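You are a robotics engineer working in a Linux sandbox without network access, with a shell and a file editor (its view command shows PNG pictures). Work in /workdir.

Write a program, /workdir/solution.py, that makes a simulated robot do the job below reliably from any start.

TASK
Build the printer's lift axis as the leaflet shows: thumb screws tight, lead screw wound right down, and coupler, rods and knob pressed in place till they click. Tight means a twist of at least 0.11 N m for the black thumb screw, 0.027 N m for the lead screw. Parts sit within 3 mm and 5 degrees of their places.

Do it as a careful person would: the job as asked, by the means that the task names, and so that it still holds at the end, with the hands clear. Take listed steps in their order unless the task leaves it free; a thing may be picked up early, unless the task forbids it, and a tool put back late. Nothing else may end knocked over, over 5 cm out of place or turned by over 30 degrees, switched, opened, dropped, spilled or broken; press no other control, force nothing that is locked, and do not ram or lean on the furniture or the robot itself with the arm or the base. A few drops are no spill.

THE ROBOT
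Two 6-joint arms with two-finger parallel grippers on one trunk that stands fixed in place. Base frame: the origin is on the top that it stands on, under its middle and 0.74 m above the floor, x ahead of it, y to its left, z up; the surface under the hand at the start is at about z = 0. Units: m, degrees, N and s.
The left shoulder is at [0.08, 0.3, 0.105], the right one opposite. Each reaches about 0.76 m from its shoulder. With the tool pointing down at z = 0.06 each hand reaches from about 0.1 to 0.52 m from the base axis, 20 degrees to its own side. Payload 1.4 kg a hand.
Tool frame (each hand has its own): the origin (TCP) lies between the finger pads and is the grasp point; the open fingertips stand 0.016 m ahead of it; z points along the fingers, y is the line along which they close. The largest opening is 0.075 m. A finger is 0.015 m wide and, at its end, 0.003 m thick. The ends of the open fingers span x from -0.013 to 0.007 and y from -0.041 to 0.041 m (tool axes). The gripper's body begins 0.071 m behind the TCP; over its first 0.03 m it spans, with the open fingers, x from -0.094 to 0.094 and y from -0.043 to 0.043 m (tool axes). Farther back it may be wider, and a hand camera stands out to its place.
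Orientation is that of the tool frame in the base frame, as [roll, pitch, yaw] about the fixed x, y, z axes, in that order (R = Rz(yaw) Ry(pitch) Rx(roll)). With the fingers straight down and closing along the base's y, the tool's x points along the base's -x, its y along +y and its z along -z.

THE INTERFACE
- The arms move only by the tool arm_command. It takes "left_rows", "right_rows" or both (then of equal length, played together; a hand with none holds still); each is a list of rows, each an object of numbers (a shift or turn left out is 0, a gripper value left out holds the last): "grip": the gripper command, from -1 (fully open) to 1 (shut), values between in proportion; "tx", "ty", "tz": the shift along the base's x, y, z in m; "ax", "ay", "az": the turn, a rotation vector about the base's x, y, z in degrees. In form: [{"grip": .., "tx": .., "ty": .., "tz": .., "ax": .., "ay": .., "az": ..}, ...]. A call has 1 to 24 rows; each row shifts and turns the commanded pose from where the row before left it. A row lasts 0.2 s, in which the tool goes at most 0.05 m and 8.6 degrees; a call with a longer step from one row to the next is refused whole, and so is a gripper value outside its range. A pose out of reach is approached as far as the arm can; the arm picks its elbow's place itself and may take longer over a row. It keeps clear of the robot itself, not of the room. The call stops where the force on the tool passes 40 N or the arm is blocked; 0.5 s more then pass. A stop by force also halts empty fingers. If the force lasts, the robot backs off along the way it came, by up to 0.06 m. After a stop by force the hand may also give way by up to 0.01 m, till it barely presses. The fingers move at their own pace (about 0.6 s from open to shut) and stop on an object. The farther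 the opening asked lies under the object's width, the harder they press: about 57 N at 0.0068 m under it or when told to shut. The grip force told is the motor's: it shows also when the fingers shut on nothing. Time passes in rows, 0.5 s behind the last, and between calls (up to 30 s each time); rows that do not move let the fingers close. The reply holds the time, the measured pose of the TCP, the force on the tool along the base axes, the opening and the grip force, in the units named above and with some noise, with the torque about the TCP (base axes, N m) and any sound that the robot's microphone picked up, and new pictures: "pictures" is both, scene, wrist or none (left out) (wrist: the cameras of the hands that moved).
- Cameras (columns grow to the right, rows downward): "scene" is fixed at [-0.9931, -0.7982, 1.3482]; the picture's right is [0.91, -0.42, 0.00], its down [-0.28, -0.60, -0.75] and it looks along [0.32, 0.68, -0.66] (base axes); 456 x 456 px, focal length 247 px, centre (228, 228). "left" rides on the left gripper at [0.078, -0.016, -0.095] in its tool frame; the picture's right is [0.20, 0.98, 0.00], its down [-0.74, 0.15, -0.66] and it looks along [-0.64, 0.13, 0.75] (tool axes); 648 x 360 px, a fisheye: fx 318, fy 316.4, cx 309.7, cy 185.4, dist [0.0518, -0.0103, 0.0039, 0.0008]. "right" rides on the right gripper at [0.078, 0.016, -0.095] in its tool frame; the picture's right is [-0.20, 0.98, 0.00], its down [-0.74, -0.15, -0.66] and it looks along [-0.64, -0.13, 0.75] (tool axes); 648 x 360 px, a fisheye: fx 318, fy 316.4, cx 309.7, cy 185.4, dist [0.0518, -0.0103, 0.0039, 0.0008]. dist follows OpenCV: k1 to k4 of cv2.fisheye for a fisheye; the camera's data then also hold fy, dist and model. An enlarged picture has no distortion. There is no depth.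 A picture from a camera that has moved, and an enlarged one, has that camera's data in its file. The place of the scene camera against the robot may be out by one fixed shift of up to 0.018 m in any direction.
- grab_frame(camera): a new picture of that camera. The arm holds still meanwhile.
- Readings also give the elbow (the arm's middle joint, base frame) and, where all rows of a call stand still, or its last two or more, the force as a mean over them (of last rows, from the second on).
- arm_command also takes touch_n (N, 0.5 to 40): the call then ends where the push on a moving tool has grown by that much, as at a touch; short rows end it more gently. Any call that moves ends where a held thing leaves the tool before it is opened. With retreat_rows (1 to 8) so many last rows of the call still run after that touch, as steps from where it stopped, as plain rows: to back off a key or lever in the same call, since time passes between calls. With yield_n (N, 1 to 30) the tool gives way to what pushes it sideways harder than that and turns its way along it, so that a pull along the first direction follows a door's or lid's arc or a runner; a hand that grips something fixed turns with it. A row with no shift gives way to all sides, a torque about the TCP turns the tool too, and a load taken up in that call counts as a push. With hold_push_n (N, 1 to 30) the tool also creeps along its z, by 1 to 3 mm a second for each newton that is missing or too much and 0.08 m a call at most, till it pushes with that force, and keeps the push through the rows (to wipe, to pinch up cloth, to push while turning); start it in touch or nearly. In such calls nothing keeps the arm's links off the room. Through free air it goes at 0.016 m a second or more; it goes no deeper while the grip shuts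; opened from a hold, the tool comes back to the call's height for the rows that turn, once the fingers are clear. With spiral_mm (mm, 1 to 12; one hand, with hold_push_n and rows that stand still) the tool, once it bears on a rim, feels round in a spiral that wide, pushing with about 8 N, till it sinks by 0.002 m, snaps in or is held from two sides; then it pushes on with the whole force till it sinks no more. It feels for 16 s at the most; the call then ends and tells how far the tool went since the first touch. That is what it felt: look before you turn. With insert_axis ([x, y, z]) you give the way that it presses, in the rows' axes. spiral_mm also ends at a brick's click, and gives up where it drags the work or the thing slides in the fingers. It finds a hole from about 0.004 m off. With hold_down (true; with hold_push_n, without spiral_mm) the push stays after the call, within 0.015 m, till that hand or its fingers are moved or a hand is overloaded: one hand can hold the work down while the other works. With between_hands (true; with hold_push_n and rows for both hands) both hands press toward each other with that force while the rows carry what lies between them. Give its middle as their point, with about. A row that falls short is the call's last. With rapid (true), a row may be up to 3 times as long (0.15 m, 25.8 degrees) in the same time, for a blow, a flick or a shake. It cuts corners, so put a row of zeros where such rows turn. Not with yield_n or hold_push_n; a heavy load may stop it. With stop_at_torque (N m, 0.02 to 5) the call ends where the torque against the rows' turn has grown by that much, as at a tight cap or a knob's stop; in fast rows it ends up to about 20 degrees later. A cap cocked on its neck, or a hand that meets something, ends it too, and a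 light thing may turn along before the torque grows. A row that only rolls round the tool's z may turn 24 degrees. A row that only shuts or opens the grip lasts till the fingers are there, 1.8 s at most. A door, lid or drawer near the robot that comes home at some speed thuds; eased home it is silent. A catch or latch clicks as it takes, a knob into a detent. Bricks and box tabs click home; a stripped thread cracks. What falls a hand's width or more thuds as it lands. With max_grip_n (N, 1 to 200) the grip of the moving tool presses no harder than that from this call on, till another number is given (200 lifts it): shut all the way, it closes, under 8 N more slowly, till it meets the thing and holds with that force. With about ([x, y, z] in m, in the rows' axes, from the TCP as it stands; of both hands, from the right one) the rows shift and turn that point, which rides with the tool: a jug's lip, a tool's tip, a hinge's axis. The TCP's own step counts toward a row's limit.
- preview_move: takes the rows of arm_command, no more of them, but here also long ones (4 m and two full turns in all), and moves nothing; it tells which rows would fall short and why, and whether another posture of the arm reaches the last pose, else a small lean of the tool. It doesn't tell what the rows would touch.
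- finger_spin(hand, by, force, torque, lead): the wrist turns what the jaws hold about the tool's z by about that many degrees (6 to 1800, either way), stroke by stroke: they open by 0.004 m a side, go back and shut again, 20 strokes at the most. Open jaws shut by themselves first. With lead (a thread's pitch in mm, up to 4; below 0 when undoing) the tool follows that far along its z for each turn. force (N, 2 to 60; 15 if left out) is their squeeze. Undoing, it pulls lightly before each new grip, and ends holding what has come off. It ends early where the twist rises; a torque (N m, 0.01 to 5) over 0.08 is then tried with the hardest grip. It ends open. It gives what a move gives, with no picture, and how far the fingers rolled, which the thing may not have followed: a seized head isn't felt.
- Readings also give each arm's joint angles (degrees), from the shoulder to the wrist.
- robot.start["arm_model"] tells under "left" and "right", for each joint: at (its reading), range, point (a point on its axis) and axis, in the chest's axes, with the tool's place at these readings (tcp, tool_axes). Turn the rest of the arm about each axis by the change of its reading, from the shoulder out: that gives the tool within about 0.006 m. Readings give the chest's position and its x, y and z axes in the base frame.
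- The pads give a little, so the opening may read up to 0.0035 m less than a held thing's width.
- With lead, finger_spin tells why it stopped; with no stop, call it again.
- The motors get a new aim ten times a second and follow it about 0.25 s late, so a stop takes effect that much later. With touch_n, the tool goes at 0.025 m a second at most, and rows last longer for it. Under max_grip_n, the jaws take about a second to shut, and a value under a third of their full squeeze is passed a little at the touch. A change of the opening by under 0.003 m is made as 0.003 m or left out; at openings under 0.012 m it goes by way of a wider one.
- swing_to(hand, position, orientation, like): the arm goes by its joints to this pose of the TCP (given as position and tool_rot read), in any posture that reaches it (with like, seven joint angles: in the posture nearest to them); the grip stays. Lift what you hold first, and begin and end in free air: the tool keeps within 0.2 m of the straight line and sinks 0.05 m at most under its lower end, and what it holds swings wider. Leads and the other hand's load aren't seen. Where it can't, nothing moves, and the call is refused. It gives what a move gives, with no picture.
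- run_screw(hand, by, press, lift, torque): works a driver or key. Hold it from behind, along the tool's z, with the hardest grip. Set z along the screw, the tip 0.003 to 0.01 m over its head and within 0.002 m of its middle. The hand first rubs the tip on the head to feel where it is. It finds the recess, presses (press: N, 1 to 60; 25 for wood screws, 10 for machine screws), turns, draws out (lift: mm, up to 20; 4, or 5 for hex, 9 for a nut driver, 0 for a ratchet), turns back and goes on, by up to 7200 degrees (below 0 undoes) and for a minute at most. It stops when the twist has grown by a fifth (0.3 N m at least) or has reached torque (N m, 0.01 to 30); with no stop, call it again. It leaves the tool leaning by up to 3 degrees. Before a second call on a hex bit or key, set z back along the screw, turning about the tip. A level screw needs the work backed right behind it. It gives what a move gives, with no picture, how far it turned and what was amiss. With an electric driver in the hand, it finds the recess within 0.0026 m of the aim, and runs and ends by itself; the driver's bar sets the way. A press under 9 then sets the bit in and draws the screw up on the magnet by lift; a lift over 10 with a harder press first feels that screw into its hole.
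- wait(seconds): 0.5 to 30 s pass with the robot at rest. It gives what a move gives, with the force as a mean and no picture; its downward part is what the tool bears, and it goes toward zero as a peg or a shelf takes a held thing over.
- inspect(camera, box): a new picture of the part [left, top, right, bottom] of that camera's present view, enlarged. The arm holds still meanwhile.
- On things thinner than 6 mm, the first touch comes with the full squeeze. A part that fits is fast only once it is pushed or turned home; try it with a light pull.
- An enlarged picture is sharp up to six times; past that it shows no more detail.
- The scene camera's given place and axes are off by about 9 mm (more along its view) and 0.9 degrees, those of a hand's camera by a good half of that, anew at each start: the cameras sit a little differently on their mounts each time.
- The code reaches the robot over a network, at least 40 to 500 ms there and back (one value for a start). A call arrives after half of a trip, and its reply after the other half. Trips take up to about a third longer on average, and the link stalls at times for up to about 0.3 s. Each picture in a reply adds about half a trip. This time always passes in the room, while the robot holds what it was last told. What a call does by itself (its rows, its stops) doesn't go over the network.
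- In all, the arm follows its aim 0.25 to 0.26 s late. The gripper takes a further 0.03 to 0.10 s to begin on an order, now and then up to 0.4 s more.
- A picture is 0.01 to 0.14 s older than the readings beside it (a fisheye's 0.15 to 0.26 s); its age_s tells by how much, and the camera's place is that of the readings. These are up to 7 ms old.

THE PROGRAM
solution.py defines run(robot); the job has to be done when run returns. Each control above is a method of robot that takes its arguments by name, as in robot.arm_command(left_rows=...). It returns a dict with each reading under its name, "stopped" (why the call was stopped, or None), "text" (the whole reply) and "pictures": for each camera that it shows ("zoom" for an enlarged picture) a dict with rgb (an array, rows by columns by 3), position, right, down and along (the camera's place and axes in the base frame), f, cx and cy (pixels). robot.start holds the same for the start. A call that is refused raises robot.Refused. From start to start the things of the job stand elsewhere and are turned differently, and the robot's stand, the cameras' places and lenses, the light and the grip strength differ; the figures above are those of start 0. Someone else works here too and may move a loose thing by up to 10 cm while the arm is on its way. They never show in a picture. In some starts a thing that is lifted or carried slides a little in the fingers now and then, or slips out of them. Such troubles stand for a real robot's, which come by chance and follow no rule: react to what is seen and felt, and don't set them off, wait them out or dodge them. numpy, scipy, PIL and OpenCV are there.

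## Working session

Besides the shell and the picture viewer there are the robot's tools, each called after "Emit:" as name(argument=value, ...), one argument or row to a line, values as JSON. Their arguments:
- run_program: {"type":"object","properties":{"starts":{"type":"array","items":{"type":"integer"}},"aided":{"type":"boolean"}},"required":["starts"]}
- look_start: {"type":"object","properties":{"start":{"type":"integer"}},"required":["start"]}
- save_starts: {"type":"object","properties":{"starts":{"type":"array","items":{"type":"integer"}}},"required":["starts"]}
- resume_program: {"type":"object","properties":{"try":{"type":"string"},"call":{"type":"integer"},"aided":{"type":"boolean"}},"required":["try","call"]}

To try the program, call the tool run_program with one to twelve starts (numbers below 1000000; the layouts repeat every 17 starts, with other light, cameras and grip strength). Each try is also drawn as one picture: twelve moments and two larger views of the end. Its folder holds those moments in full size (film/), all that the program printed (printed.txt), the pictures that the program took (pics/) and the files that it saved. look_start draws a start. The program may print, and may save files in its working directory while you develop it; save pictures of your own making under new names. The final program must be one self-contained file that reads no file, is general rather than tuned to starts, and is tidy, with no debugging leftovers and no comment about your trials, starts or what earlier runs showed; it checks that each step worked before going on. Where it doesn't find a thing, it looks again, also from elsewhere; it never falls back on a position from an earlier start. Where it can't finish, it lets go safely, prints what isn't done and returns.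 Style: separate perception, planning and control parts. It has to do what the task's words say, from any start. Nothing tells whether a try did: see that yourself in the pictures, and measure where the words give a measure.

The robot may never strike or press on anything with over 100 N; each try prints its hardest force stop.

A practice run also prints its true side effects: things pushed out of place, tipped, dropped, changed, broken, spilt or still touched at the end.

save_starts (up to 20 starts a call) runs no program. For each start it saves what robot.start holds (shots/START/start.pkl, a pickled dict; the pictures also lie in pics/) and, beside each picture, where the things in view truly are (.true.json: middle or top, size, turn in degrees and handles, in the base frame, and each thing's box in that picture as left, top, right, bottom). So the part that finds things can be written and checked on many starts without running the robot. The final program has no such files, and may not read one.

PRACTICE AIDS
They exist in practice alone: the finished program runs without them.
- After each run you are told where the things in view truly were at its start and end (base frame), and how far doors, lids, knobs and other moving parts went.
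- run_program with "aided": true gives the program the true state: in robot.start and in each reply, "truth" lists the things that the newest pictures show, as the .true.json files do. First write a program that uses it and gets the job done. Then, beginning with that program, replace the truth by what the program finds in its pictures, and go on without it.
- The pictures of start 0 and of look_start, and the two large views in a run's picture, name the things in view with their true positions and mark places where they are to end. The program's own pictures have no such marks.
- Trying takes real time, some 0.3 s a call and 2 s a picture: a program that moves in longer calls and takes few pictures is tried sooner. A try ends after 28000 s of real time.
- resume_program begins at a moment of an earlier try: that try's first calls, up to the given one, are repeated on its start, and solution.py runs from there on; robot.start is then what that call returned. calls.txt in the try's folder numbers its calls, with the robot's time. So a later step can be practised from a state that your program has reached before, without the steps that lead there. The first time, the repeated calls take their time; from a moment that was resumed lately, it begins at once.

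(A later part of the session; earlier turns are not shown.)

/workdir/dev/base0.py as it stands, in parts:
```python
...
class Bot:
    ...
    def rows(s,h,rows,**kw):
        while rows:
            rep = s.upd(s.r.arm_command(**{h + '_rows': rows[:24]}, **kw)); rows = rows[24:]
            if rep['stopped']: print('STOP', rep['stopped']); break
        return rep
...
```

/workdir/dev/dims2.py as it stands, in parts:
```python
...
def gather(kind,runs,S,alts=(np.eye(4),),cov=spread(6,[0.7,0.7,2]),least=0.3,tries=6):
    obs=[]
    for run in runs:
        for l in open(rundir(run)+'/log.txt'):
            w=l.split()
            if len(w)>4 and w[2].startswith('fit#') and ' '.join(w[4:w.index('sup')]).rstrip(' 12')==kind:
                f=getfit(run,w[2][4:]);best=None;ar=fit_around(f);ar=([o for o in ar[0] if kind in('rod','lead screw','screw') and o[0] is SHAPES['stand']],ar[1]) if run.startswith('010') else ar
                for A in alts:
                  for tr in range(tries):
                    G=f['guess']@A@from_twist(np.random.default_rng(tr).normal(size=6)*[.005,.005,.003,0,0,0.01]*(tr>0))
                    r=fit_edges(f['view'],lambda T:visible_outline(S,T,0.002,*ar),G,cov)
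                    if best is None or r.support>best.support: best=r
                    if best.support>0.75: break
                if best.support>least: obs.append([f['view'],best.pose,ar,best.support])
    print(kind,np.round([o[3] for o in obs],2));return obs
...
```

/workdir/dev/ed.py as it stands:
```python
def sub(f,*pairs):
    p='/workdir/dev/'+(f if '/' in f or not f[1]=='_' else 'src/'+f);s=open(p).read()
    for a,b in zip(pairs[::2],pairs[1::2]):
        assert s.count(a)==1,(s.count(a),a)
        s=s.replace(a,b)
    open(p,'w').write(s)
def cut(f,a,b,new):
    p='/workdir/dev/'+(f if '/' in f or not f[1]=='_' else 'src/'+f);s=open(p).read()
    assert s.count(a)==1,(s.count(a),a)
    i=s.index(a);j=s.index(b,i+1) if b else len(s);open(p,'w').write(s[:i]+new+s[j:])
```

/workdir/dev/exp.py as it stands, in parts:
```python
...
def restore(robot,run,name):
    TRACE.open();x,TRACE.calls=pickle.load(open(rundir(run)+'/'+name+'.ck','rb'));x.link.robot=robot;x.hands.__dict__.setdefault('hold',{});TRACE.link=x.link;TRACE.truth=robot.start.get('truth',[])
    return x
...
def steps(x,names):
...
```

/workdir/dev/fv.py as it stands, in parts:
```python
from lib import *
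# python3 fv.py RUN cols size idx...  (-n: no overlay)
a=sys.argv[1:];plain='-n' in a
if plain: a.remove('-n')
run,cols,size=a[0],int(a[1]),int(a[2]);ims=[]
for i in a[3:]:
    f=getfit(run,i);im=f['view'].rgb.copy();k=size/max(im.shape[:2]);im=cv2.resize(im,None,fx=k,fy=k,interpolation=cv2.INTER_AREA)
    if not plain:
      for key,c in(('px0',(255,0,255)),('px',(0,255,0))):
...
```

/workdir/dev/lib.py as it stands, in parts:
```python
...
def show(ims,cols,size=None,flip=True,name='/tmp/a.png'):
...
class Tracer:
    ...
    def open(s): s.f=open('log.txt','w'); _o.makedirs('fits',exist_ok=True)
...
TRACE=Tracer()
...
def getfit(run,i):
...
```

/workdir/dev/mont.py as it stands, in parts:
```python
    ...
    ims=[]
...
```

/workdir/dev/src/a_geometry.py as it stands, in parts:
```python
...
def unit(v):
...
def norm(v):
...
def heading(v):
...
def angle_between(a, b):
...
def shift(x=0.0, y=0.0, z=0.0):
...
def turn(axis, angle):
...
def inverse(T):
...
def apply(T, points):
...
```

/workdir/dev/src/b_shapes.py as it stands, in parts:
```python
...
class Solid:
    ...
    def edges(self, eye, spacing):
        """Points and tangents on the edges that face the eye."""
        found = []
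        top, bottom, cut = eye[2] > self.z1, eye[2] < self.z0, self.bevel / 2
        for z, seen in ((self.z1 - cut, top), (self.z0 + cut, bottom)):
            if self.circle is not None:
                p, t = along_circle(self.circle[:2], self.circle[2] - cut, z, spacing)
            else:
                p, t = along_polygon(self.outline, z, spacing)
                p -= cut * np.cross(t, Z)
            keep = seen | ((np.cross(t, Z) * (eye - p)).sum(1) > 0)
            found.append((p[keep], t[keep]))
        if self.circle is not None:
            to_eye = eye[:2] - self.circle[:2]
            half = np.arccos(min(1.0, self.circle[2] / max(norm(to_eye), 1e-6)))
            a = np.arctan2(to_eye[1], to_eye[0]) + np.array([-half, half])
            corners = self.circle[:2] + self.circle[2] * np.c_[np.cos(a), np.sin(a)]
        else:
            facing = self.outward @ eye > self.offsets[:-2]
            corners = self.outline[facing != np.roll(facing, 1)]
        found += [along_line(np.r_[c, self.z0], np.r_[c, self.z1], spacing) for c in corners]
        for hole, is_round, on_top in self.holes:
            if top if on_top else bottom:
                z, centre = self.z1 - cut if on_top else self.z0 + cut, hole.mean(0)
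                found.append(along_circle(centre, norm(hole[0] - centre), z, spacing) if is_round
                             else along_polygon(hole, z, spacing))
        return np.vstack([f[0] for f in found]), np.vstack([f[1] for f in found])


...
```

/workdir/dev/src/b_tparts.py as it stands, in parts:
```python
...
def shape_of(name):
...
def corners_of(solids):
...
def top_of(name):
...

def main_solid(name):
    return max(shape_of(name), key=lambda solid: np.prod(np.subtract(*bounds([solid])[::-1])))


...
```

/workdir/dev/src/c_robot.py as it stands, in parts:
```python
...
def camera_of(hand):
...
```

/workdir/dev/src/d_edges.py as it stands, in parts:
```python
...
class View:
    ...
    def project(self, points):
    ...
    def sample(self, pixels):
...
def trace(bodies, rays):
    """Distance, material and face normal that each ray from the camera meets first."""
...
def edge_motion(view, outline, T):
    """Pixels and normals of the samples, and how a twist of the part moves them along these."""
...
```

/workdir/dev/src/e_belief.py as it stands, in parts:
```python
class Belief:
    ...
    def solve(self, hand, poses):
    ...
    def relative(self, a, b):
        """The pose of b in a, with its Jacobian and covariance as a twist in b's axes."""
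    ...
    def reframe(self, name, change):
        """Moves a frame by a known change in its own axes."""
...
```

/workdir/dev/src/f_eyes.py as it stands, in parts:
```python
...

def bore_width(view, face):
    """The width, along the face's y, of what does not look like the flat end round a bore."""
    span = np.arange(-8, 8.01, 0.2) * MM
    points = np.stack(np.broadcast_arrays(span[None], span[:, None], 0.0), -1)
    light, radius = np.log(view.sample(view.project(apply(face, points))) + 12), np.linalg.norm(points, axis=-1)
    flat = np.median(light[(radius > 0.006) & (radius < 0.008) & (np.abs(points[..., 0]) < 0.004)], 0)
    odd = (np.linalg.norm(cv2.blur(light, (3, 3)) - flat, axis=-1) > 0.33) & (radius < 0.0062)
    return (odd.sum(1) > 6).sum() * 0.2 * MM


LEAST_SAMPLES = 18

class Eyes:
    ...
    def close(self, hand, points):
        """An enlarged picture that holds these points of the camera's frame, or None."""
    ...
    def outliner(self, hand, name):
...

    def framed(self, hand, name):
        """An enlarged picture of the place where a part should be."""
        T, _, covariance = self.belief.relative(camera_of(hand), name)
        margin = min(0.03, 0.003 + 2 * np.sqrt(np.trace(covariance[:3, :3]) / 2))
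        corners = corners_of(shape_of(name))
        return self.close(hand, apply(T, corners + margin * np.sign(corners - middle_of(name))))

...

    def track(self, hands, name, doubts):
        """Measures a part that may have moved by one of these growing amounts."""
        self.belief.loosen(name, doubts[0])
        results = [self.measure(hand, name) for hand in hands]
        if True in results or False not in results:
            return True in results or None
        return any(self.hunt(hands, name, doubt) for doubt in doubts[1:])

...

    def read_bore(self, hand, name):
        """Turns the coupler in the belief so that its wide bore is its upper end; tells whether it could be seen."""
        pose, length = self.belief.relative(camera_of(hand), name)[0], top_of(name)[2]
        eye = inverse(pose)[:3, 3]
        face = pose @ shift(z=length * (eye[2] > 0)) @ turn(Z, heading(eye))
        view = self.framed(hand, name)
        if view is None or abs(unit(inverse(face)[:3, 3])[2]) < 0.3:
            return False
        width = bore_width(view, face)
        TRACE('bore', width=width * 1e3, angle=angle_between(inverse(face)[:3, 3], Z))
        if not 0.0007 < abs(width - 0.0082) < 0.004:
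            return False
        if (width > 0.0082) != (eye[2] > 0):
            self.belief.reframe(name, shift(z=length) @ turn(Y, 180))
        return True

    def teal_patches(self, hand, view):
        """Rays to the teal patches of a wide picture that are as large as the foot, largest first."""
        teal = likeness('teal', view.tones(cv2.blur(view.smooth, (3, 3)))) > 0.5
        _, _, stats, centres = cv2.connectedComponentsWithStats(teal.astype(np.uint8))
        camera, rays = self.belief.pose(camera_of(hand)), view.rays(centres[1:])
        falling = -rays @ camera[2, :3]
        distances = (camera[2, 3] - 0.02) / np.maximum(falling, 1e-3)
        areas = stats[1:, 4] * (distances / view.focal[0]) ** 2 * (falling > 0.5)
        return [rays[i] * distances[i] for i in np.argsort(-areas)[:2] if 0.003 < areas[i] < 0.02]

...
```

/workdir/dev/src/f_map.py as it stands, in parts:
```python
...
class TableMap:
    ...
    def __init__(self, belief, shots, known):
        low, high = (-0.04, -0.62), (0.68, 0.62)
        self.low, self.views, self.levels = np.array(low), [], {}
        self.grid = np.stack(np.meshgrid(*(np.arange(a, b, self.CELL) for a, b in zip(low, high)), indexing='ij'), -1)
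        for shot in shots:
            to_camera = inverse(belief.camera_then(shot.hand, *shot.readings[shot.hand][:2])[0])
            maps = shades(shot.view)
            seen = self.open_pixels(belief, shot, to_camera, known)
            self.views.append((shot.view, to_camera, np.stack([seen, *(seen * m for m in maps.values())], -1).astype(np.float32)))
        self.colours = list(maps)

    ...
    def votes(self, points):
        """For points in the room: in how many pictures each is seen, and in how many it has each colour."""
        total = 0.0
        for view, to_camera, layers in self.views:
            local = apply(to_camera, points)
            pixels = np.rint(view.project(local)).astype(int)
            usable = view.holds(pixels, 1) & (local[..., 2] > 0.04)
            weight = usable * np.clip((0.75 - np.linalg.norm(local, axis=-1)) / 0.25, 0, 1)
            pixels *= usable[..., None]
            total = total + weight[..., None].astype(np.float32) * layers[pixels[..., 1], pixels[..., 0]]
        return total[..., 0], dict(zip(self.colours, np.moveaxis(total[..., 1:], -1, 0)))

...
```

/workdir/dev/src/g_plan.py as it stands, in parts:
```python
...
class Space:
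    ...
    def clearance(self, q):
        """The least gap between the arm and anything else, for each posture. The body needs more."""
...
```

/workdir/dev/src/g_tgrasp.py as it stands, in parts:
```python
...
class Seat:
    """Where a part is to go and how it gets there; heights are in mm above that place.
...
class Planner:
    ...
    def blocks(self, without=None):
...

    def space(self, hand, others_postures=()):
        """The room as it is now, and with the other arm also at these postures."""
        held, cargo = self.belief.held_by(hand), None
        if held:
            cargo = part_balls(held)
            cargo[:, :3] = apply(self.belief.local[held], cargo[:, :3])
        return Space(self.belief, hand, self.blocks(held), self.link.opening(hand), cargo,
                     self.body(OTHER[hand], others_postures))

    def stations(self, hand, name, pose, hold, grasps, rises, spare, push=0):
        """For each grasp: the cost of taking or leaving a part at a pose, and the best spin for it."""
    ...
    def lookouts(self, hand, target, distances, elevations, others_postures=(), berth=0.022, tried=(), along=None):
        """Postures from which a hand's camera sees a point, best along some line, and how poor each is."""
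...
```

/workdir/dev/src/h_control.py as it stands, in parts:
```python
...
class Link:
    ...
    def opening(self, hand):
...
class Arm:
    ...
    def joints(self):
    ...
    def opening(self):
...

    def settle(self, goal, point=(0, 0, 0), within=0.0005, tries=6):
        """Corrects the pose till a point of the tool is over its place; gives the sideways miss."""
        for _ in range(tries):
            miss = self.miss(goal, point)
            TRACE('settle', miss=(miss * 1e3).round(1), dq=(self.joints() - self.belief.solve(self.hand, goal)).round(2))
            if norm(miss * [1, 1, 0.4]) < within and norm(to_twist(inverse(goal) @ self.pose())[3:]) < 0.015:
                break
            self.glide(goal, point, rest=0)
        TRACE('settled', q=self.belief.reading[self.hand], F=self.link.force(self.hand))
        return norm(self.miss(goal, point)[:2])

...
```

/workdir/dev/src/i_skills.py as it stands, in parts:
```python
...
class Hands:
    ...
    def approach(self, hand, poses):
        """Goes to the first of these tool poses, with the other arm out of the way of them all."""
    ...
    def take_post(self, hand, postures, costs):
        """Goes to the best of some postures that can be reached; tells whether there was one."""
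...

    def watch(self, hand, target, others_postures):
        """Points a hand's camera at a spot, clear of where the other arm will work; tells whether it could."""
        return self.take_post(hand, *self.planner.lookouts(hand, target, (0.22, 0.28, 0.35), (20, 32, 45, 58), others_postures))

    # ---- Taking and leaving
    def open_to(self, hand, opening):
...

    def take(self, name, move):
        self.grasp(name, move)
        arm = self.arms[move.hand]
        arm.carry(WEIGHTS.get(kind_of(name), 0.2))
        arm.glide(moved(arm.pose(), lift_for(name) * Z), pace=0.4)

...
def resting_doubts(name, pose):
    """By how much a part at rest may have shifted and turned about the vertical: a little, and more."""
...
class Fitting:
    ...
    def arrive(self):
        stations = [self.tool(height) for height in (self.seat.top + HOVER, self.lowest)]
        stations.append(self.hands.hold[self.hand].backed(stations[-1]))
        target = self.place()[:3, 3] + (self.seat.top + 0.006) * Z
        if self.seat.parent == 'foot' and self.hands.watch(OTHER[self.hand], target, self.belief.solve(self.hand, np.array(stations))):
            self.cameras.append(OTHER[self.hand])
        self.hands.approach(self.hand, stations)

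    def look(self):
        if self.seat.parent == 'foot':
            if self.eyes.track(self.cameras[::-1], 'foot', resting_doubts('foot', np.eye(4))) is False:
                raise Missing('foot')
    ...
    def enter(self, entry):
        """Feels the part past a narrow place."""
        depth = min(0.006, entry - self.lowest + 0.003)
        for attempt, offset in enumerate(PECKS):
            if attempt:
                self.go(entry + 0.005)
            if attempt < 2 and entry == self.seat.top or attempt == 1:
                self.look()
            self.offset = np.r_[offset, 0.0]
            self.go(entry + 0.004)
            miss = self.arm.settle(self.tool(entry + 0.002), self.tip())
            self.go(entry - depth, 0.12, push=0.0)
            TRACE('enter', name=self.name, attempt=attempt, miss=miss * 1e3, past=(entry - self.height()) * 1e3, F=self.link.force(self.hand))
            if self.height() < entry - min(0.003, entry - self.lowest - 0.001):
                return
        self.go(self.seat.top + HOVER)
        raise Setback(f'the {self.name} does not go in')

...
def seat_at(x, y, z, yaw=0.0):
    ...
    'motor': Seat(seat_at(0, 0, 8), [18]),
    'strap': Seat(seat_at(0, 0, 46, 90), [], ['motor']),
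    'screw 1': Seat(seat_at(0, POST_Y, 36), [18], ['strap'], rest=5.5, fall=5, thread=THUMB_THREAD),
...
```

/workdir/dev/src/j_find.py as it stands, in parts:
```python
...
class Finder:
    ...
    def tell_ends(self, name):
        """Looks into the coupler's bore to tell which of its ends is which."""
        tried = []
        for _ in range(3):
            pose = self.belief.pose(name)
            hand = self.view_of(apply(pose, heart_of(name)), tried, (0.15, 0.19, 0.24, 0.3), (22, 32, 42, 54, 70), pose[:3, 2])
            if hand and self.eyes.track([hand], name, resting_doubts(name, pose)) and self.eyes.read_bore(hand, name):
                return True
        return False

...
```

View /tmp/a.png

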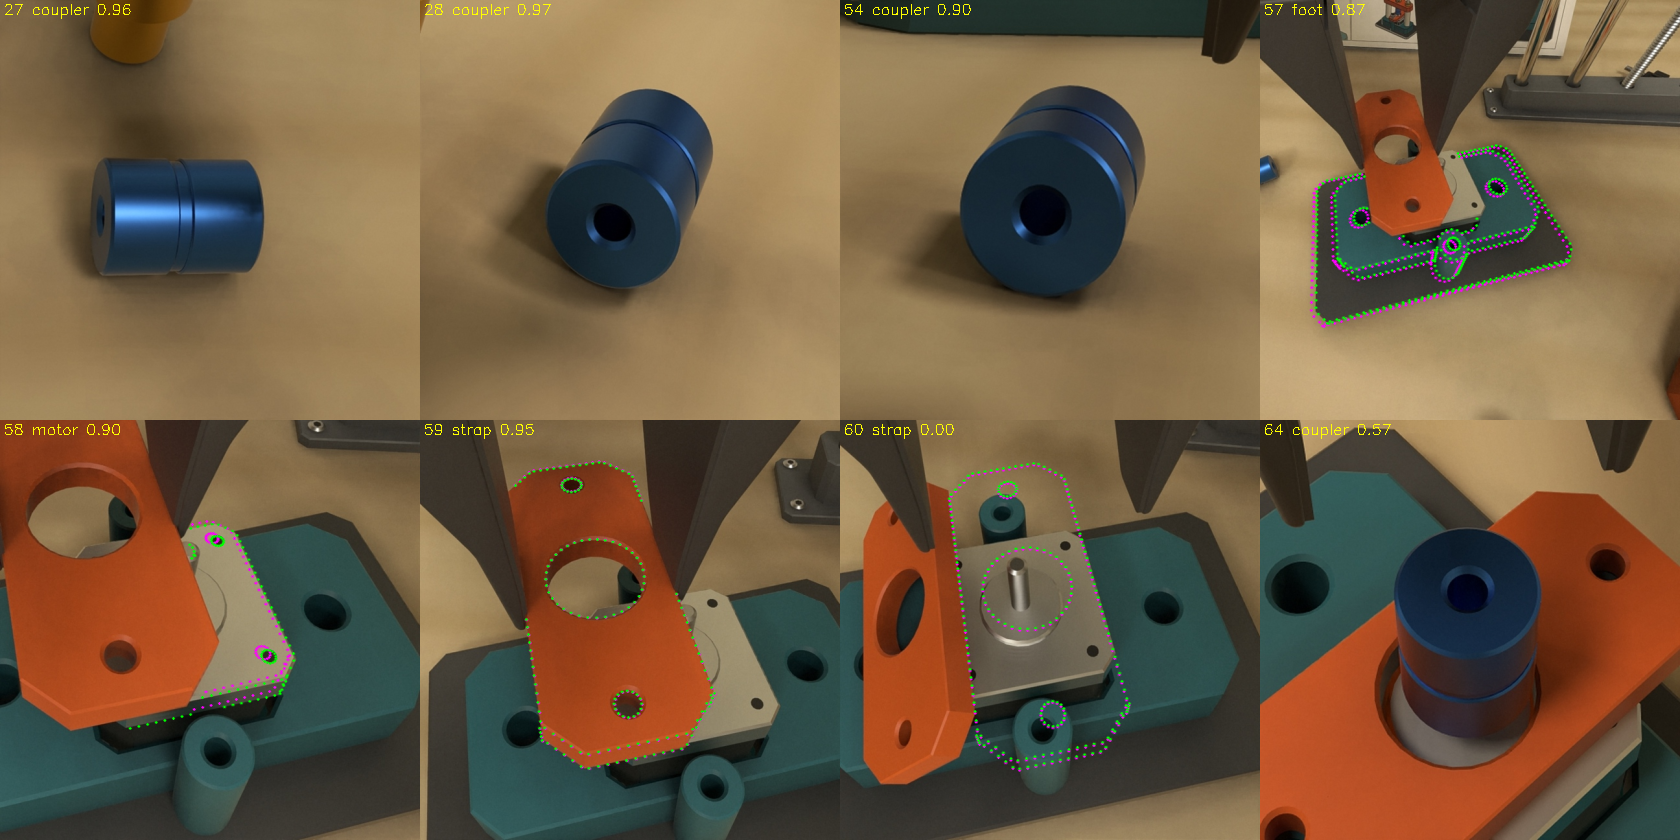

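```bash
cd /workdir/dev; cat > bore.py <<'E'
from lib import *
import glob,re
items=[]
for d in sorted(glob.glob('/workdir/runs/0[12]*')):
    try: L=open(d+'/log.txt').read()
    except: continue
    for m in re.finditer(r'fit#(\d+) \w+ coupler sup (\S+)',L):
        if float(m.group(2))<0.6: continue
        try: f=getfit(d.split('/')[-1],m.group(1))
        except Exception as e: continue
        pose=f['pose'];eye=inverse(pose)[:3,3];length=0.025
        if 0<eye[2]<length: continue
        face=pose@shift(z=length*(eye[2]>0))@turn(Z,heading(eye))
        c=abs(unit(inverse(face)[:3,3])[2])
        if c<0.3: continue
        items.append((d.split('/')[-1],m.group(1),f['view'],face,c))
print(len(items))
def ring_profile(view,face):
    radii,angles=np.arange(1.5,7.01,0.15)*MM,np.radians(np.arange(0,360,6))
    points=np.stack(np.broadcast_arrays(radii[:,None]*np.cos(angles),radii[:,None]*np.sin(angles),0.0),-1)
    light=np.log(view.sample(view.project(apply(face,points)))+12)
    slope=np.linalg.norm(light[4:]-light[:-4],axis=-1)
    return radii[2:-2],slope
ims=[];rows=[]
for r,i,v,face,c in items:
    span=np.arange(-10,10,0.2)*MM;P=np.stack(np.broadcast_arrays(span[None],span[:,None],0.0),-1)
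    im=v.sample(v.project(apply(face,P)));im=np.clip(im*1.5,0,255).astype(np.uint8)
    rad,s=ring_profile(v,face);s=cv2.dilate(s,np.ones((5,1)));p=np.percentile(s,40,axis=1)
    a=p[np.abs(rad-0.0035).argmin()];b=p[np.abs(rad-0.005).argmin()];z=p[-1]
    rows.append((np.log((b+0.02)/(a+0.02)),b,a,z,c,r,i,im))
rows.sort(key=lambda t:t[1]-t[3])
for t in rows:
    im=cv2.resize(t[-1],None,fx=1.1,fy=1.1);cv2.putText(im,'%.2f %.2f %.2f'%t[1:4],(1,10),0,0.36,(255,255,0),1);cv2.putText(im,'%.2f %s'%(t[4],t[5][1:3]+t[5][9:]+'/'+t[6]),(1,106),0,0.36,(255,255,0),1);ims.append(im)
show(ims,15,None,False)
E
python3 bore.py
```

```text
33
```

View /tmp/a.png

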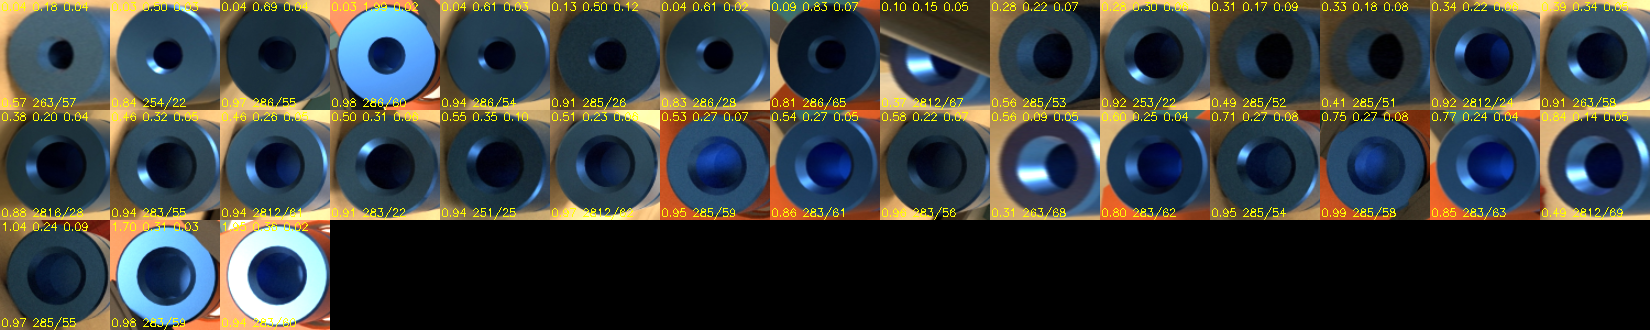

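```bash
cd /workdir/dev; cat ed.py; cat > /tmp/e1.py <<'E'
import sys;sys.path.insert(0,'/workdir/dev')
from ed import *
cut('f_eyes','def bore_width(','LEAST_SAMPLES = 18','''def ring_strengths(view, face, radii):
    """How plain an edge runs round the middle of a flat face, at each of these radii."""
    around, across = np.radians(np.arange(0, 360, 6)), np.arange(-0.6, 0.61, 0.15) * MM
    radius = np.add.outer(radii, across).reshape(-1, 1)
    points = np.stack(np.broadcast_arrays(radius * np.cos(around), radius * np.sin(around), 0.0), -1)
    light = np.log(view.sample(view.project(apply(face, points))) + 12).reshape(len(radii), len(across), -1, 3)
    return np.percentile(np.linalg.norm(light[:, 4:] - light[:, :-4], axis=-1).max(1), 40, axis=1)


''')
cut('f_eyes','    def framed(self','    def track(self','''    def framed(self, hand, name, points=None):
        """An enlarged picture of the place where a part, or these points of it, should be."""
        T, _, covariance = self.belief.relative(camera_of(hand), name)
        margin = min(0.03, 0.004 + 2 * np.sqrt(np.trace(covariance[:3, :3]) / 2))
        points = corners_of(shape_of(name)) if points is None else points
        return self.close(hand, (apply(T, points)[:, None] + margin * np.vstack([np.eye(3), -np.eye(3)])).reshape(-1, 3))

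    def measure(self, hand, name, view=None, least_support=0.45):
        """Looks at a part where it should be; tells whether it is there, or None if that place is hidden."""
        outline_at, T = self.outliner(hand, name), self.belief.relative(camera_of(hand), name)[0]
        outline = outline_at(T)
        in_view = edge_motion(view or self.lens[hand], outline, T)[3]
        if in_view.sum() < LEAST_SAMPLES:
            return None
        view = view or self.framed(hand, name, outline.points[in_view])
        return view and self.fit(hand, name, view, outline_at, least_support)

''')
cut('f_eyes','    def read_bore(self','    def teal_patches(self','''    def read_bore(self, hand, name):
        """Looks into an end of the coupler: whether its wide bore is at the upper end of its frame; None if unclear."""
        pose, length = self.belief.relative(camera_of(hand), name)[0], top_of(name)[2]
        eye = inverse(pose)[:3, 3]
        face = pose @ shift(z=length * (eye[2] > 0))
        view = abs(unit(inverse(face)[:3, 3])[2]) > 0.3 and self.framed(hand, name)
        if not view:
            return None
        narrow, wide = ring_strengths(view, face, np.array([3.5, 5.0]) * MM)
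        TRACE('bore', narrow=narrow, wide=wide, angle=angle_between(inverse(face)[:3, 3], Z))
        if max(narrow, wide) < 0.17 or 0.45 < wide / narrow < 0.8:
            return None
        return bool((wide > 0.6 * narrow) == (eye[2] > 0))

''')
sub('j_find','''            if hand and self.eyes.track([hand], name, resting_doubts(name, pose)) and self.eyes.read_bore(hand, name):
                return True
''','''            if hand and self.eyes.track([hand], name, resting_doubts(name, pose)):
                as_thought = self.eyes.read_bore(hand, name)
                if as_thought is False:
                    self.belief.reframe(name, end_for_end(name))
                if as_thought is not None:
                    return True
''')
sub('b_tparts','''def main_solid(name):''','''def end_for_end(name):
    return shift(*top_of(name)) @ turn(Y, 180)


def main_solid(name):''')
sub('b_shapes','''            keep = seen | ((np.cross(t, Z) * (eye - p)).sum(1) > 0)
''','''            keep = seen | ((np.cross(t, Z) * (eye - p)).sum(1) > 0)
            if self.colour == 'steel' and not seen:
                keep &= np.abs(unit(eye - p)[:, 2]) < 0.75
''','''        """Points and tangents on the edges that face the eye."""''','''        """Points and tangents on the edges that face the eye; at a slant the far end of steel is lost in what it mirrors."""''')
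sub('f_map','''np.stack([seen, *(seen * m for m in maps.values())], -1).astype(np.float32)))''','''np.stack([255 * seen * m for m in (1, *maps.values())], -1).astype(np.uint8)))''',
'''weight[..., None].astype(np.float32) * layers''','''(weight / 255)[..., None].astype(np.float32) * layers''')
sub('i_skills','''    def watch(self, hand, target, others_postures):
        """Points a hand's camera at a spot, clear of where the other arm will work; tells whether it could."""
        return self.take_post(hand, *self.planner.lookouts(hand, target, (0.22, 0.28, 0.35), (20, 32, 45, 58), others_postures))
''','''    def watch(self, hand, target, others_postures, along=None):
        """Points a hand's camera at a spot, clear of where the other arm will work; tells whether it could."""
        self.open_wide(hand)
        for way in (along, None) if along is not None else (None,):
            if self.take_post(hand, *self.planner.lookouts(hand, target, (0.22, 0.28, 0.35, 0.43), (20, 32, 45, 58), others_postures, along=way)):
                self.open_wide(hand)
                return True
        return False
''','''    def take(self, name, move):''','''    def open_wide(self, hand):
        """Gets empty fingers out of their camera's view, if there is room."""
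        if self.planner.space(hand, opening=FULL_OPENING).clearance(self.arms[hand].joints())[0] > 0.008:
            self.open_to(hand, FULL_OPENING)

    def take(self, name, move):''',
'''        if self.seat.parent == 'foot' and self.hands.watch(OTHER[self.hand], target, self.belief.solve(self.hand, np.array(stations))):
            self.cameras.append(OTHER[self.hand])
        self.hands.approach(self.hand, stations)

    def look(self):
        if self.seat.parent == 'foot':
            if self.eyes.track(self.cameras[::-1], 'foot',''','''        along = stations[0][:3, 1] if top_of(self.name)[2] > 0.1 else None
        if self.seat.parent == 'foot' and self.hands.watch(OTHER[self.hand], target, self.belief.solve(self.hand, np.array(stations)), along):
            self.cameras.append(OTHER[self.hand])
        self.hands.approach(self.hand, stations)

    def look(self):
        if self.seat.parent == 'foot':
            if self.eyes.track(self.cameras[::-1], 'foot',''',
"Seat(seat_at(0, 0, 46, 90), [], ['motor'])","Seat(seat_at(0, 0, 46, 90), [22, 2], ['motor'])",
'''            self.go(entry - depth, 0.12, push=0.0)
''','''            if miss > 0.005:
                break
            self.go(entry - depth, 0.12, push=0.0)
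''')
sub('g_tgrasp','''    def space(self, hand, others_postures=()):''','''    def space(self, hand, others_postures=(), opening=None):''','''self.blocks(held), self.link.opening(hand), cargo,''','''self.blocks(held), opening or self.link.opening(hand), cargo,''')
sub('h_control','''within=0.0005, tries=6):''','''within=0.0005, tries=10):''','''        for _ in range(tries):
            miss = self.miss(goal, point)''','''        for attempt in range(tries):
            miss = self.miss(goal, point)''','''            if norm(miss * [1, 1, 0.4]) < within and''','''            if norm(miss * [1, 1, 0.4]) < within * (1 + 0.1 * attempt) and''')
E
python3 /tmp/e1.py; python3 -c "
from lib import *"; cat ../solution.py
```

```text
def sub(f,*pairs):
    p='/workdir/dev/'+(f if '/' in f or not f[1]=='_' else 'src/'+f);s=open(p).read()
    for a,b in zip(pairs[::2],pairs[1::2]):
        assert s.count(a)==1,(s.count(a),a)
        s=s.replace(a,b)
    open(p,'w').write(s)
def cut(f,a,b,new):
    p='/workdir/dev/'+(f if '/' in f or not f[1]=='_' else 'src/'+f);s=open(p).read()
    assert s.count(a)==1,(s.count(a),a)
    i=s.index(a);j=s.index(b,i+1) if b else len(s);open(p,'w').write(s[:i]+new+s[j:])
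import sys; sys.path.insert(0,'/workdir/dev')
from exp import *
@guarded
def run(robot):
    x=setup(robot);TRACE.seen.append(robot.start['truth'])
    x.job.finder.survey();compare(x);save(x,'survey')
    steps(x,[n for n in SEATS if 'screw ' not in n][:11])Traceback (most recent call last):
  File "/tmp/e1.py", line 3, in <module>
    cut('f_eyes','def bore_width(','LEAST_SAMPLES = 18','''def ring_strengths(view, face, radii):
    ~~~^^^^^^^^^^^^^^^^^^^^^^^^^^^^^^^^^^^^^^^^^^^^^^^^^^^^^^^^^^^^^^^^^^^^^^^^^^^^^^^^^^^^^^^^^^
        """How plain an edge runs round the middle of a flat face, at each of these radii."""
        ^^^^^^^^^^^^^^^^^^^^^^^^^^^^^^^^^^^^^^^^^^^^^^^^^^^^^^^^^^^^^^^^^^^^^^^^^^^^^^^^^^^^^
    ...<6 lines>...
    
    
    ''')
    ^^^^
  File "/workdir/dev/ed.py", line 8, in cut
    p='/workdir/dev/'+(f if '/' in f or not f[1]=='_' else 'src/'+f);s=open(p).read()
                                                                       ~~~~^^^
FileNotFoundError: [Errno 2] No such file or directory: '/workdir/dev/src/f_eyes'
```

```bash
cd /workdir/dev; cat > ed.py <<'E'
def path(f): return '/workdir/dev/'+(f if '/' in f or not f[1]=='_' else 'src/'+f)+('' if f.endswith('.py') else '.py')
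def sub(f,*pairs):
    p=path(f);s=open(p).read()
    for a,b in zip(pairs[::2],pairs[1::2]):
        assert s.count(a)==1,(s.count(a),a)
        s=s.replace(a,b)
    open(p,'w').write(s)
def cut(f,a,b,new):
    p=path(f);s=open(p).read()
    assert s.count(a)==1,(s.count(a),a)
    i=s.index(a);j=s.index(b,i+1) if b else len(s);open(p,'w').write(s[:i]+new+s[j:])
E
python3 /tmp/e1.py; python3 -c "
from lib import *"; grep -n CHECKPOINT ../runs/028_start3/log.txt ../runs/028_start5/log.txt
cat > ../solution.py <<'E'
import sys; sys.path.insert(0,'/workdir/dev')
from exp import *
@guarded
def run(robot):
    x=restore(robot,'028_start3','held rod 1')
    steps(x,['rod 1','rod 2','sleeve 1','sleeve 2','carriage','bushing 1','bushing 2','lead screw'])
E
```

```text
../runs/028_start3/log.txt:54:[107 183] CHECKPOINT survey 107
../runs/028_start3/log.txt:59:[119 203] CHECKPOINT held motor 119
../runs/028_start3/log.txt:71:[141 229] CHECKPOINT motor 141
../runs/028_start3/log.txt:77:[156 246] CHECKPOINT held strap 156
../runs/028_start3/log.txt:89:[174 265] CHECKPOINT strap 174
../runs/028_start3/log.txt:94:[183 277] CHECKPOINT held coupler 183
../runs/028_start3/log.txt:120:[222 336] CHECKPOINT coupler 222
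../runs/028_start3/log.txt:125:[232 347] CHECKPOINT held rod 1 232
../runs/028_start5/log.txt:57:[108 193] CHECKPOINT survey 108
../runs/028_start5/log.txt:64:[123 216] CHECKPOINT held motor 123
../runs/028_start5/log.txt:72:[139 247] CHECKPOINT motor 139
../runs/028_start5/log.txt:77:[152 263] CHECKPOINT held strap 152
../runs/028_start5/log.txt:86:[169 280] CHECKPOINT strap 169
../runs/028_start5/log.txt:98:[203 326] CHECKPOINT held coupler 203
../runs/028_start5/log.txt:113:[226 367] CHECKPOINT coupler 226
../runs/028_start5/log.txt:118:[236 382] CHECKPOINT held rod 1 236
../runs/028_start5/log.txt:153:[332 492] CHECKPOINT rod 1 332
../runs/028_start5/log.txt:158:[343 505] CHECKPOINT held rod 2 343
```

Emit:
resume_program(
  try="028_start3",
  call=232,
  aided=true,
)

```text
start 3: the program ran to its end; ended at 433 s after 80 calls; force stops 0; side effects: la rod0 is still touched; picture: runs/029_start3/film.png
truly, at the start (base frame, m): axis foot middle [0.283, -0.061, 0.023], turned -80.0 degrees; lift motor middle [0.391, 0.055, 0.03], turned -92.0 degrees; motor strap middle [0.255, 0.181, 0.004], turned -116.0 degrees; stop sleeve middle [0.231, -0.181, 0.03], turned -173.0 degrees; stop sleeve middle [0.191, 0.071, 0.03], turned -48.0 degrees; brass bushing middle [0.386, -0.072, 0.012], turned 156.0 degrees; lift carriage middle [0.284, -0.264, 0.01], turned -143.0 degrees; top block middle [0.067, -0.129, 0.009], turned -137.0 degrees; black thumb screw middle [0.412, -0.262, 0.026], turned 90.0 degrees; guide rod middle [0.412, -0.136, 0.09], turned 90.0 degrees; black thumb screw middle [0.406, -0.354, 0.009], turned -76.0 degrees; guide rod middle [0.412, -0.178, 0.09], turned 90.0 degrees; shaft coupler middle [0.268, 0.073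, 0.01], turned 39.0 degrees; lead screw middle [0.412, -0.22, 0.073], turned 90.0 degrees; jog knob middle [0.318, 0.083, 0.009], turned 126.0 degrees; filament drive wheel middle [0.38, 0.372, 0.009], turned 90.0 degrees
truly, at the end (base frame, m): axis foot middle [0.283, -0.061, 0.023], turned -80.0 degrees; lift motor middle [0.284, -0.06, 0.038], turned -170.0 degrees; motor strap middle [0.284, -0.06, 0.05], turned 100.0 degrees; stop sleeve middle [0.231, -0.181, 0.03], turned -173.0 degrees; brass bushing middle [0.17, -0.144, 0.012], turned 88.0 degrees; stop sleeve middle [0.191, 0.071, 0.03], turned -48.0 degrees; brass bushing middle [0.386, -0.072, 0.012], turned 156.0 degrees; lift carriage middle [0.284, -0.264, 0.01], turned -143.0 degrees; top block middle [0.067, -0.129, 0.009], turned -137.0 degrees; black thumb screw middle [0.412, -0.262, 0.026], turned 90.0 degrees; guide rod middle [0.274, -0.021, 0.13], turned 86.0 degrees; guide rod middle [0.412, -0.178, 0.09], turned 90.0 degrees; shaft coupler middle [0.284, -0.06, 0.07], turned 54.0 degrees; lead screw middle [0.412, -0.22, 0.073], turned 90.0 degrees; jog knob middle [0.318, 0.083, 0.009], turned 126.0 degrees; leaflet middle [0.574, -0.119, 0.133], turned -93.0 degrees
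, in put
    fitting.lower()
    ~~~~~~~~~~~~~^^
  File "/workdir/dev/src/i_skills.py", line 245, in lower
    self.enter(entry)
    ~~~~~~~~~~^^^^^^^
  File "/workdir/dev/src/i_skills.py", line 240, in enter
    raise Setback(f'the {self.name} does not go in')
lib.Setback: the rod 1 does not go in
```

```bash
cd /workdir/dev; cut -c1-200 ../runs/029_start3/log.txt | head -30; python3 fv.py 029_start3 4 420 0 1 2 3 4 5 6 7
```

```text
[232 347] CHECKPOINT held rod 1 232
[237 355] fit#0 left foot sup 0.77 n 279 surprise 2.7  [ 0.5  0.2 -0.6 -0.3 -0.3  0. ]
[238 355] fit#1 right foot sup 0.82 n 204 surprise 2.1  [-0.1 -0.8  0.7 -0.1 -0.   0. ]
[239 355] fit#2 right rod 1 sup 0.76 n 72 surprise 3.8  [ 8.7 -0.5  1.4  0.2 -4.   0.1]
[240 355] fit#3 left rod 1 sup 0.35 n 65 surprise 2.0 BAD [ 1.3 -0.1 -0.2 -0.  -0.   0. ]
[250 367] enter name=rod 1 attempt=0 miss=0.6077 past=0.1228 F=[0.8 1.3 3.5]
[252 368] fit#4 left foot sup 0.80 n 267 surprise 1.7  [ 0.6 -0.2 -0.2 -0.1 -0.1  0.2]
[253 368] fit#5 right foot sup 0.77 n 235 surprise 2.2  [-1.   0.2 -0.1  0.   0.1 -0.3]
[254 368] fit#6 right rod 1 sup 0.83 n 76 surprise 0.9  [-0.1 -0.3 -0.1 -0.1  0.2 -0. ]
[255 368] fit#7 left rod 1 sup 0.24 n 65 surprise 0.9 BAD [ 0.2 -0.   0.1 -0.  -0.3 -0. ]
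[264 379] enter name=rod 1 attempt=1 miss=0.2893 past=-0.1497 F=[1.1 1.7 2.3]
[268 384] enter name=rod 1 attempt=2 miss=0.2572 past=-0.0928 F=[0.8 1.7 3.1]
[278 394] enter name=rod 1 attempt=3 miss=0.6346 past=-0.1277 F=[0.3 1.5 3.1]
[282 399] enter name=rod 1 attempt=4 miss=0.0873 past=-0.127 F=[1.1 1.1 3.1]
[286 404] enter name=rod 1 attempt=5 miss=0.292 past=-0.3346 F=[1.6 1.6 3. ]
[293 411] enter name=rod 1 attempt=6 miss=0.4036 past=-0.1501 F=[0.8 1.2 3.2]
[297 416] enter name=rod 1 attempt=7 miss=0.3457 past=-0.2326 F=[0.9 1.3 4. ]
[305 425] enter name=rod 1 attempt=8 miss=0.7053 past=-0.196 F=[1.6 1.3 3.8]
[311 432] enter name=rod 1 attempt=9 miss=0.1041 past=-0.0411 F=[1.5 1.1 2. ]
[312 433] CRASH Traceback (most recent call last):
  File "/workdir/dev/exp.py", line 80, in run
    try: f(robot)
         ~^^^^^^^
  File "solution.py", line 6, in run
    steps(x,['rod 1','rod 2','sleeve 1','sleeve 2','carriage','bushing 1','bushing 2','lead screw'])
    ~~~~~^^^^^^^^^^^^^^^^^^^^^^^^^^^^^^^^^^^^^^^^^^^^^^^^^^^^^^^^^^^^^^^^^^^^^^^^^^^^^^^^^^^^^^^^^^^
  File "/workdir/dev/exp.py", line 93, in steps
    x.job.put(h,n,SEATS[n]);TRACE.say('truth',n,truth_of(x,n),truth_of(x,'foot'))
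    ~~~~~~~~~^^^^^^^^^^^^^^
  File "/workdir/dev/src/j_job.py", line 32, in put
```

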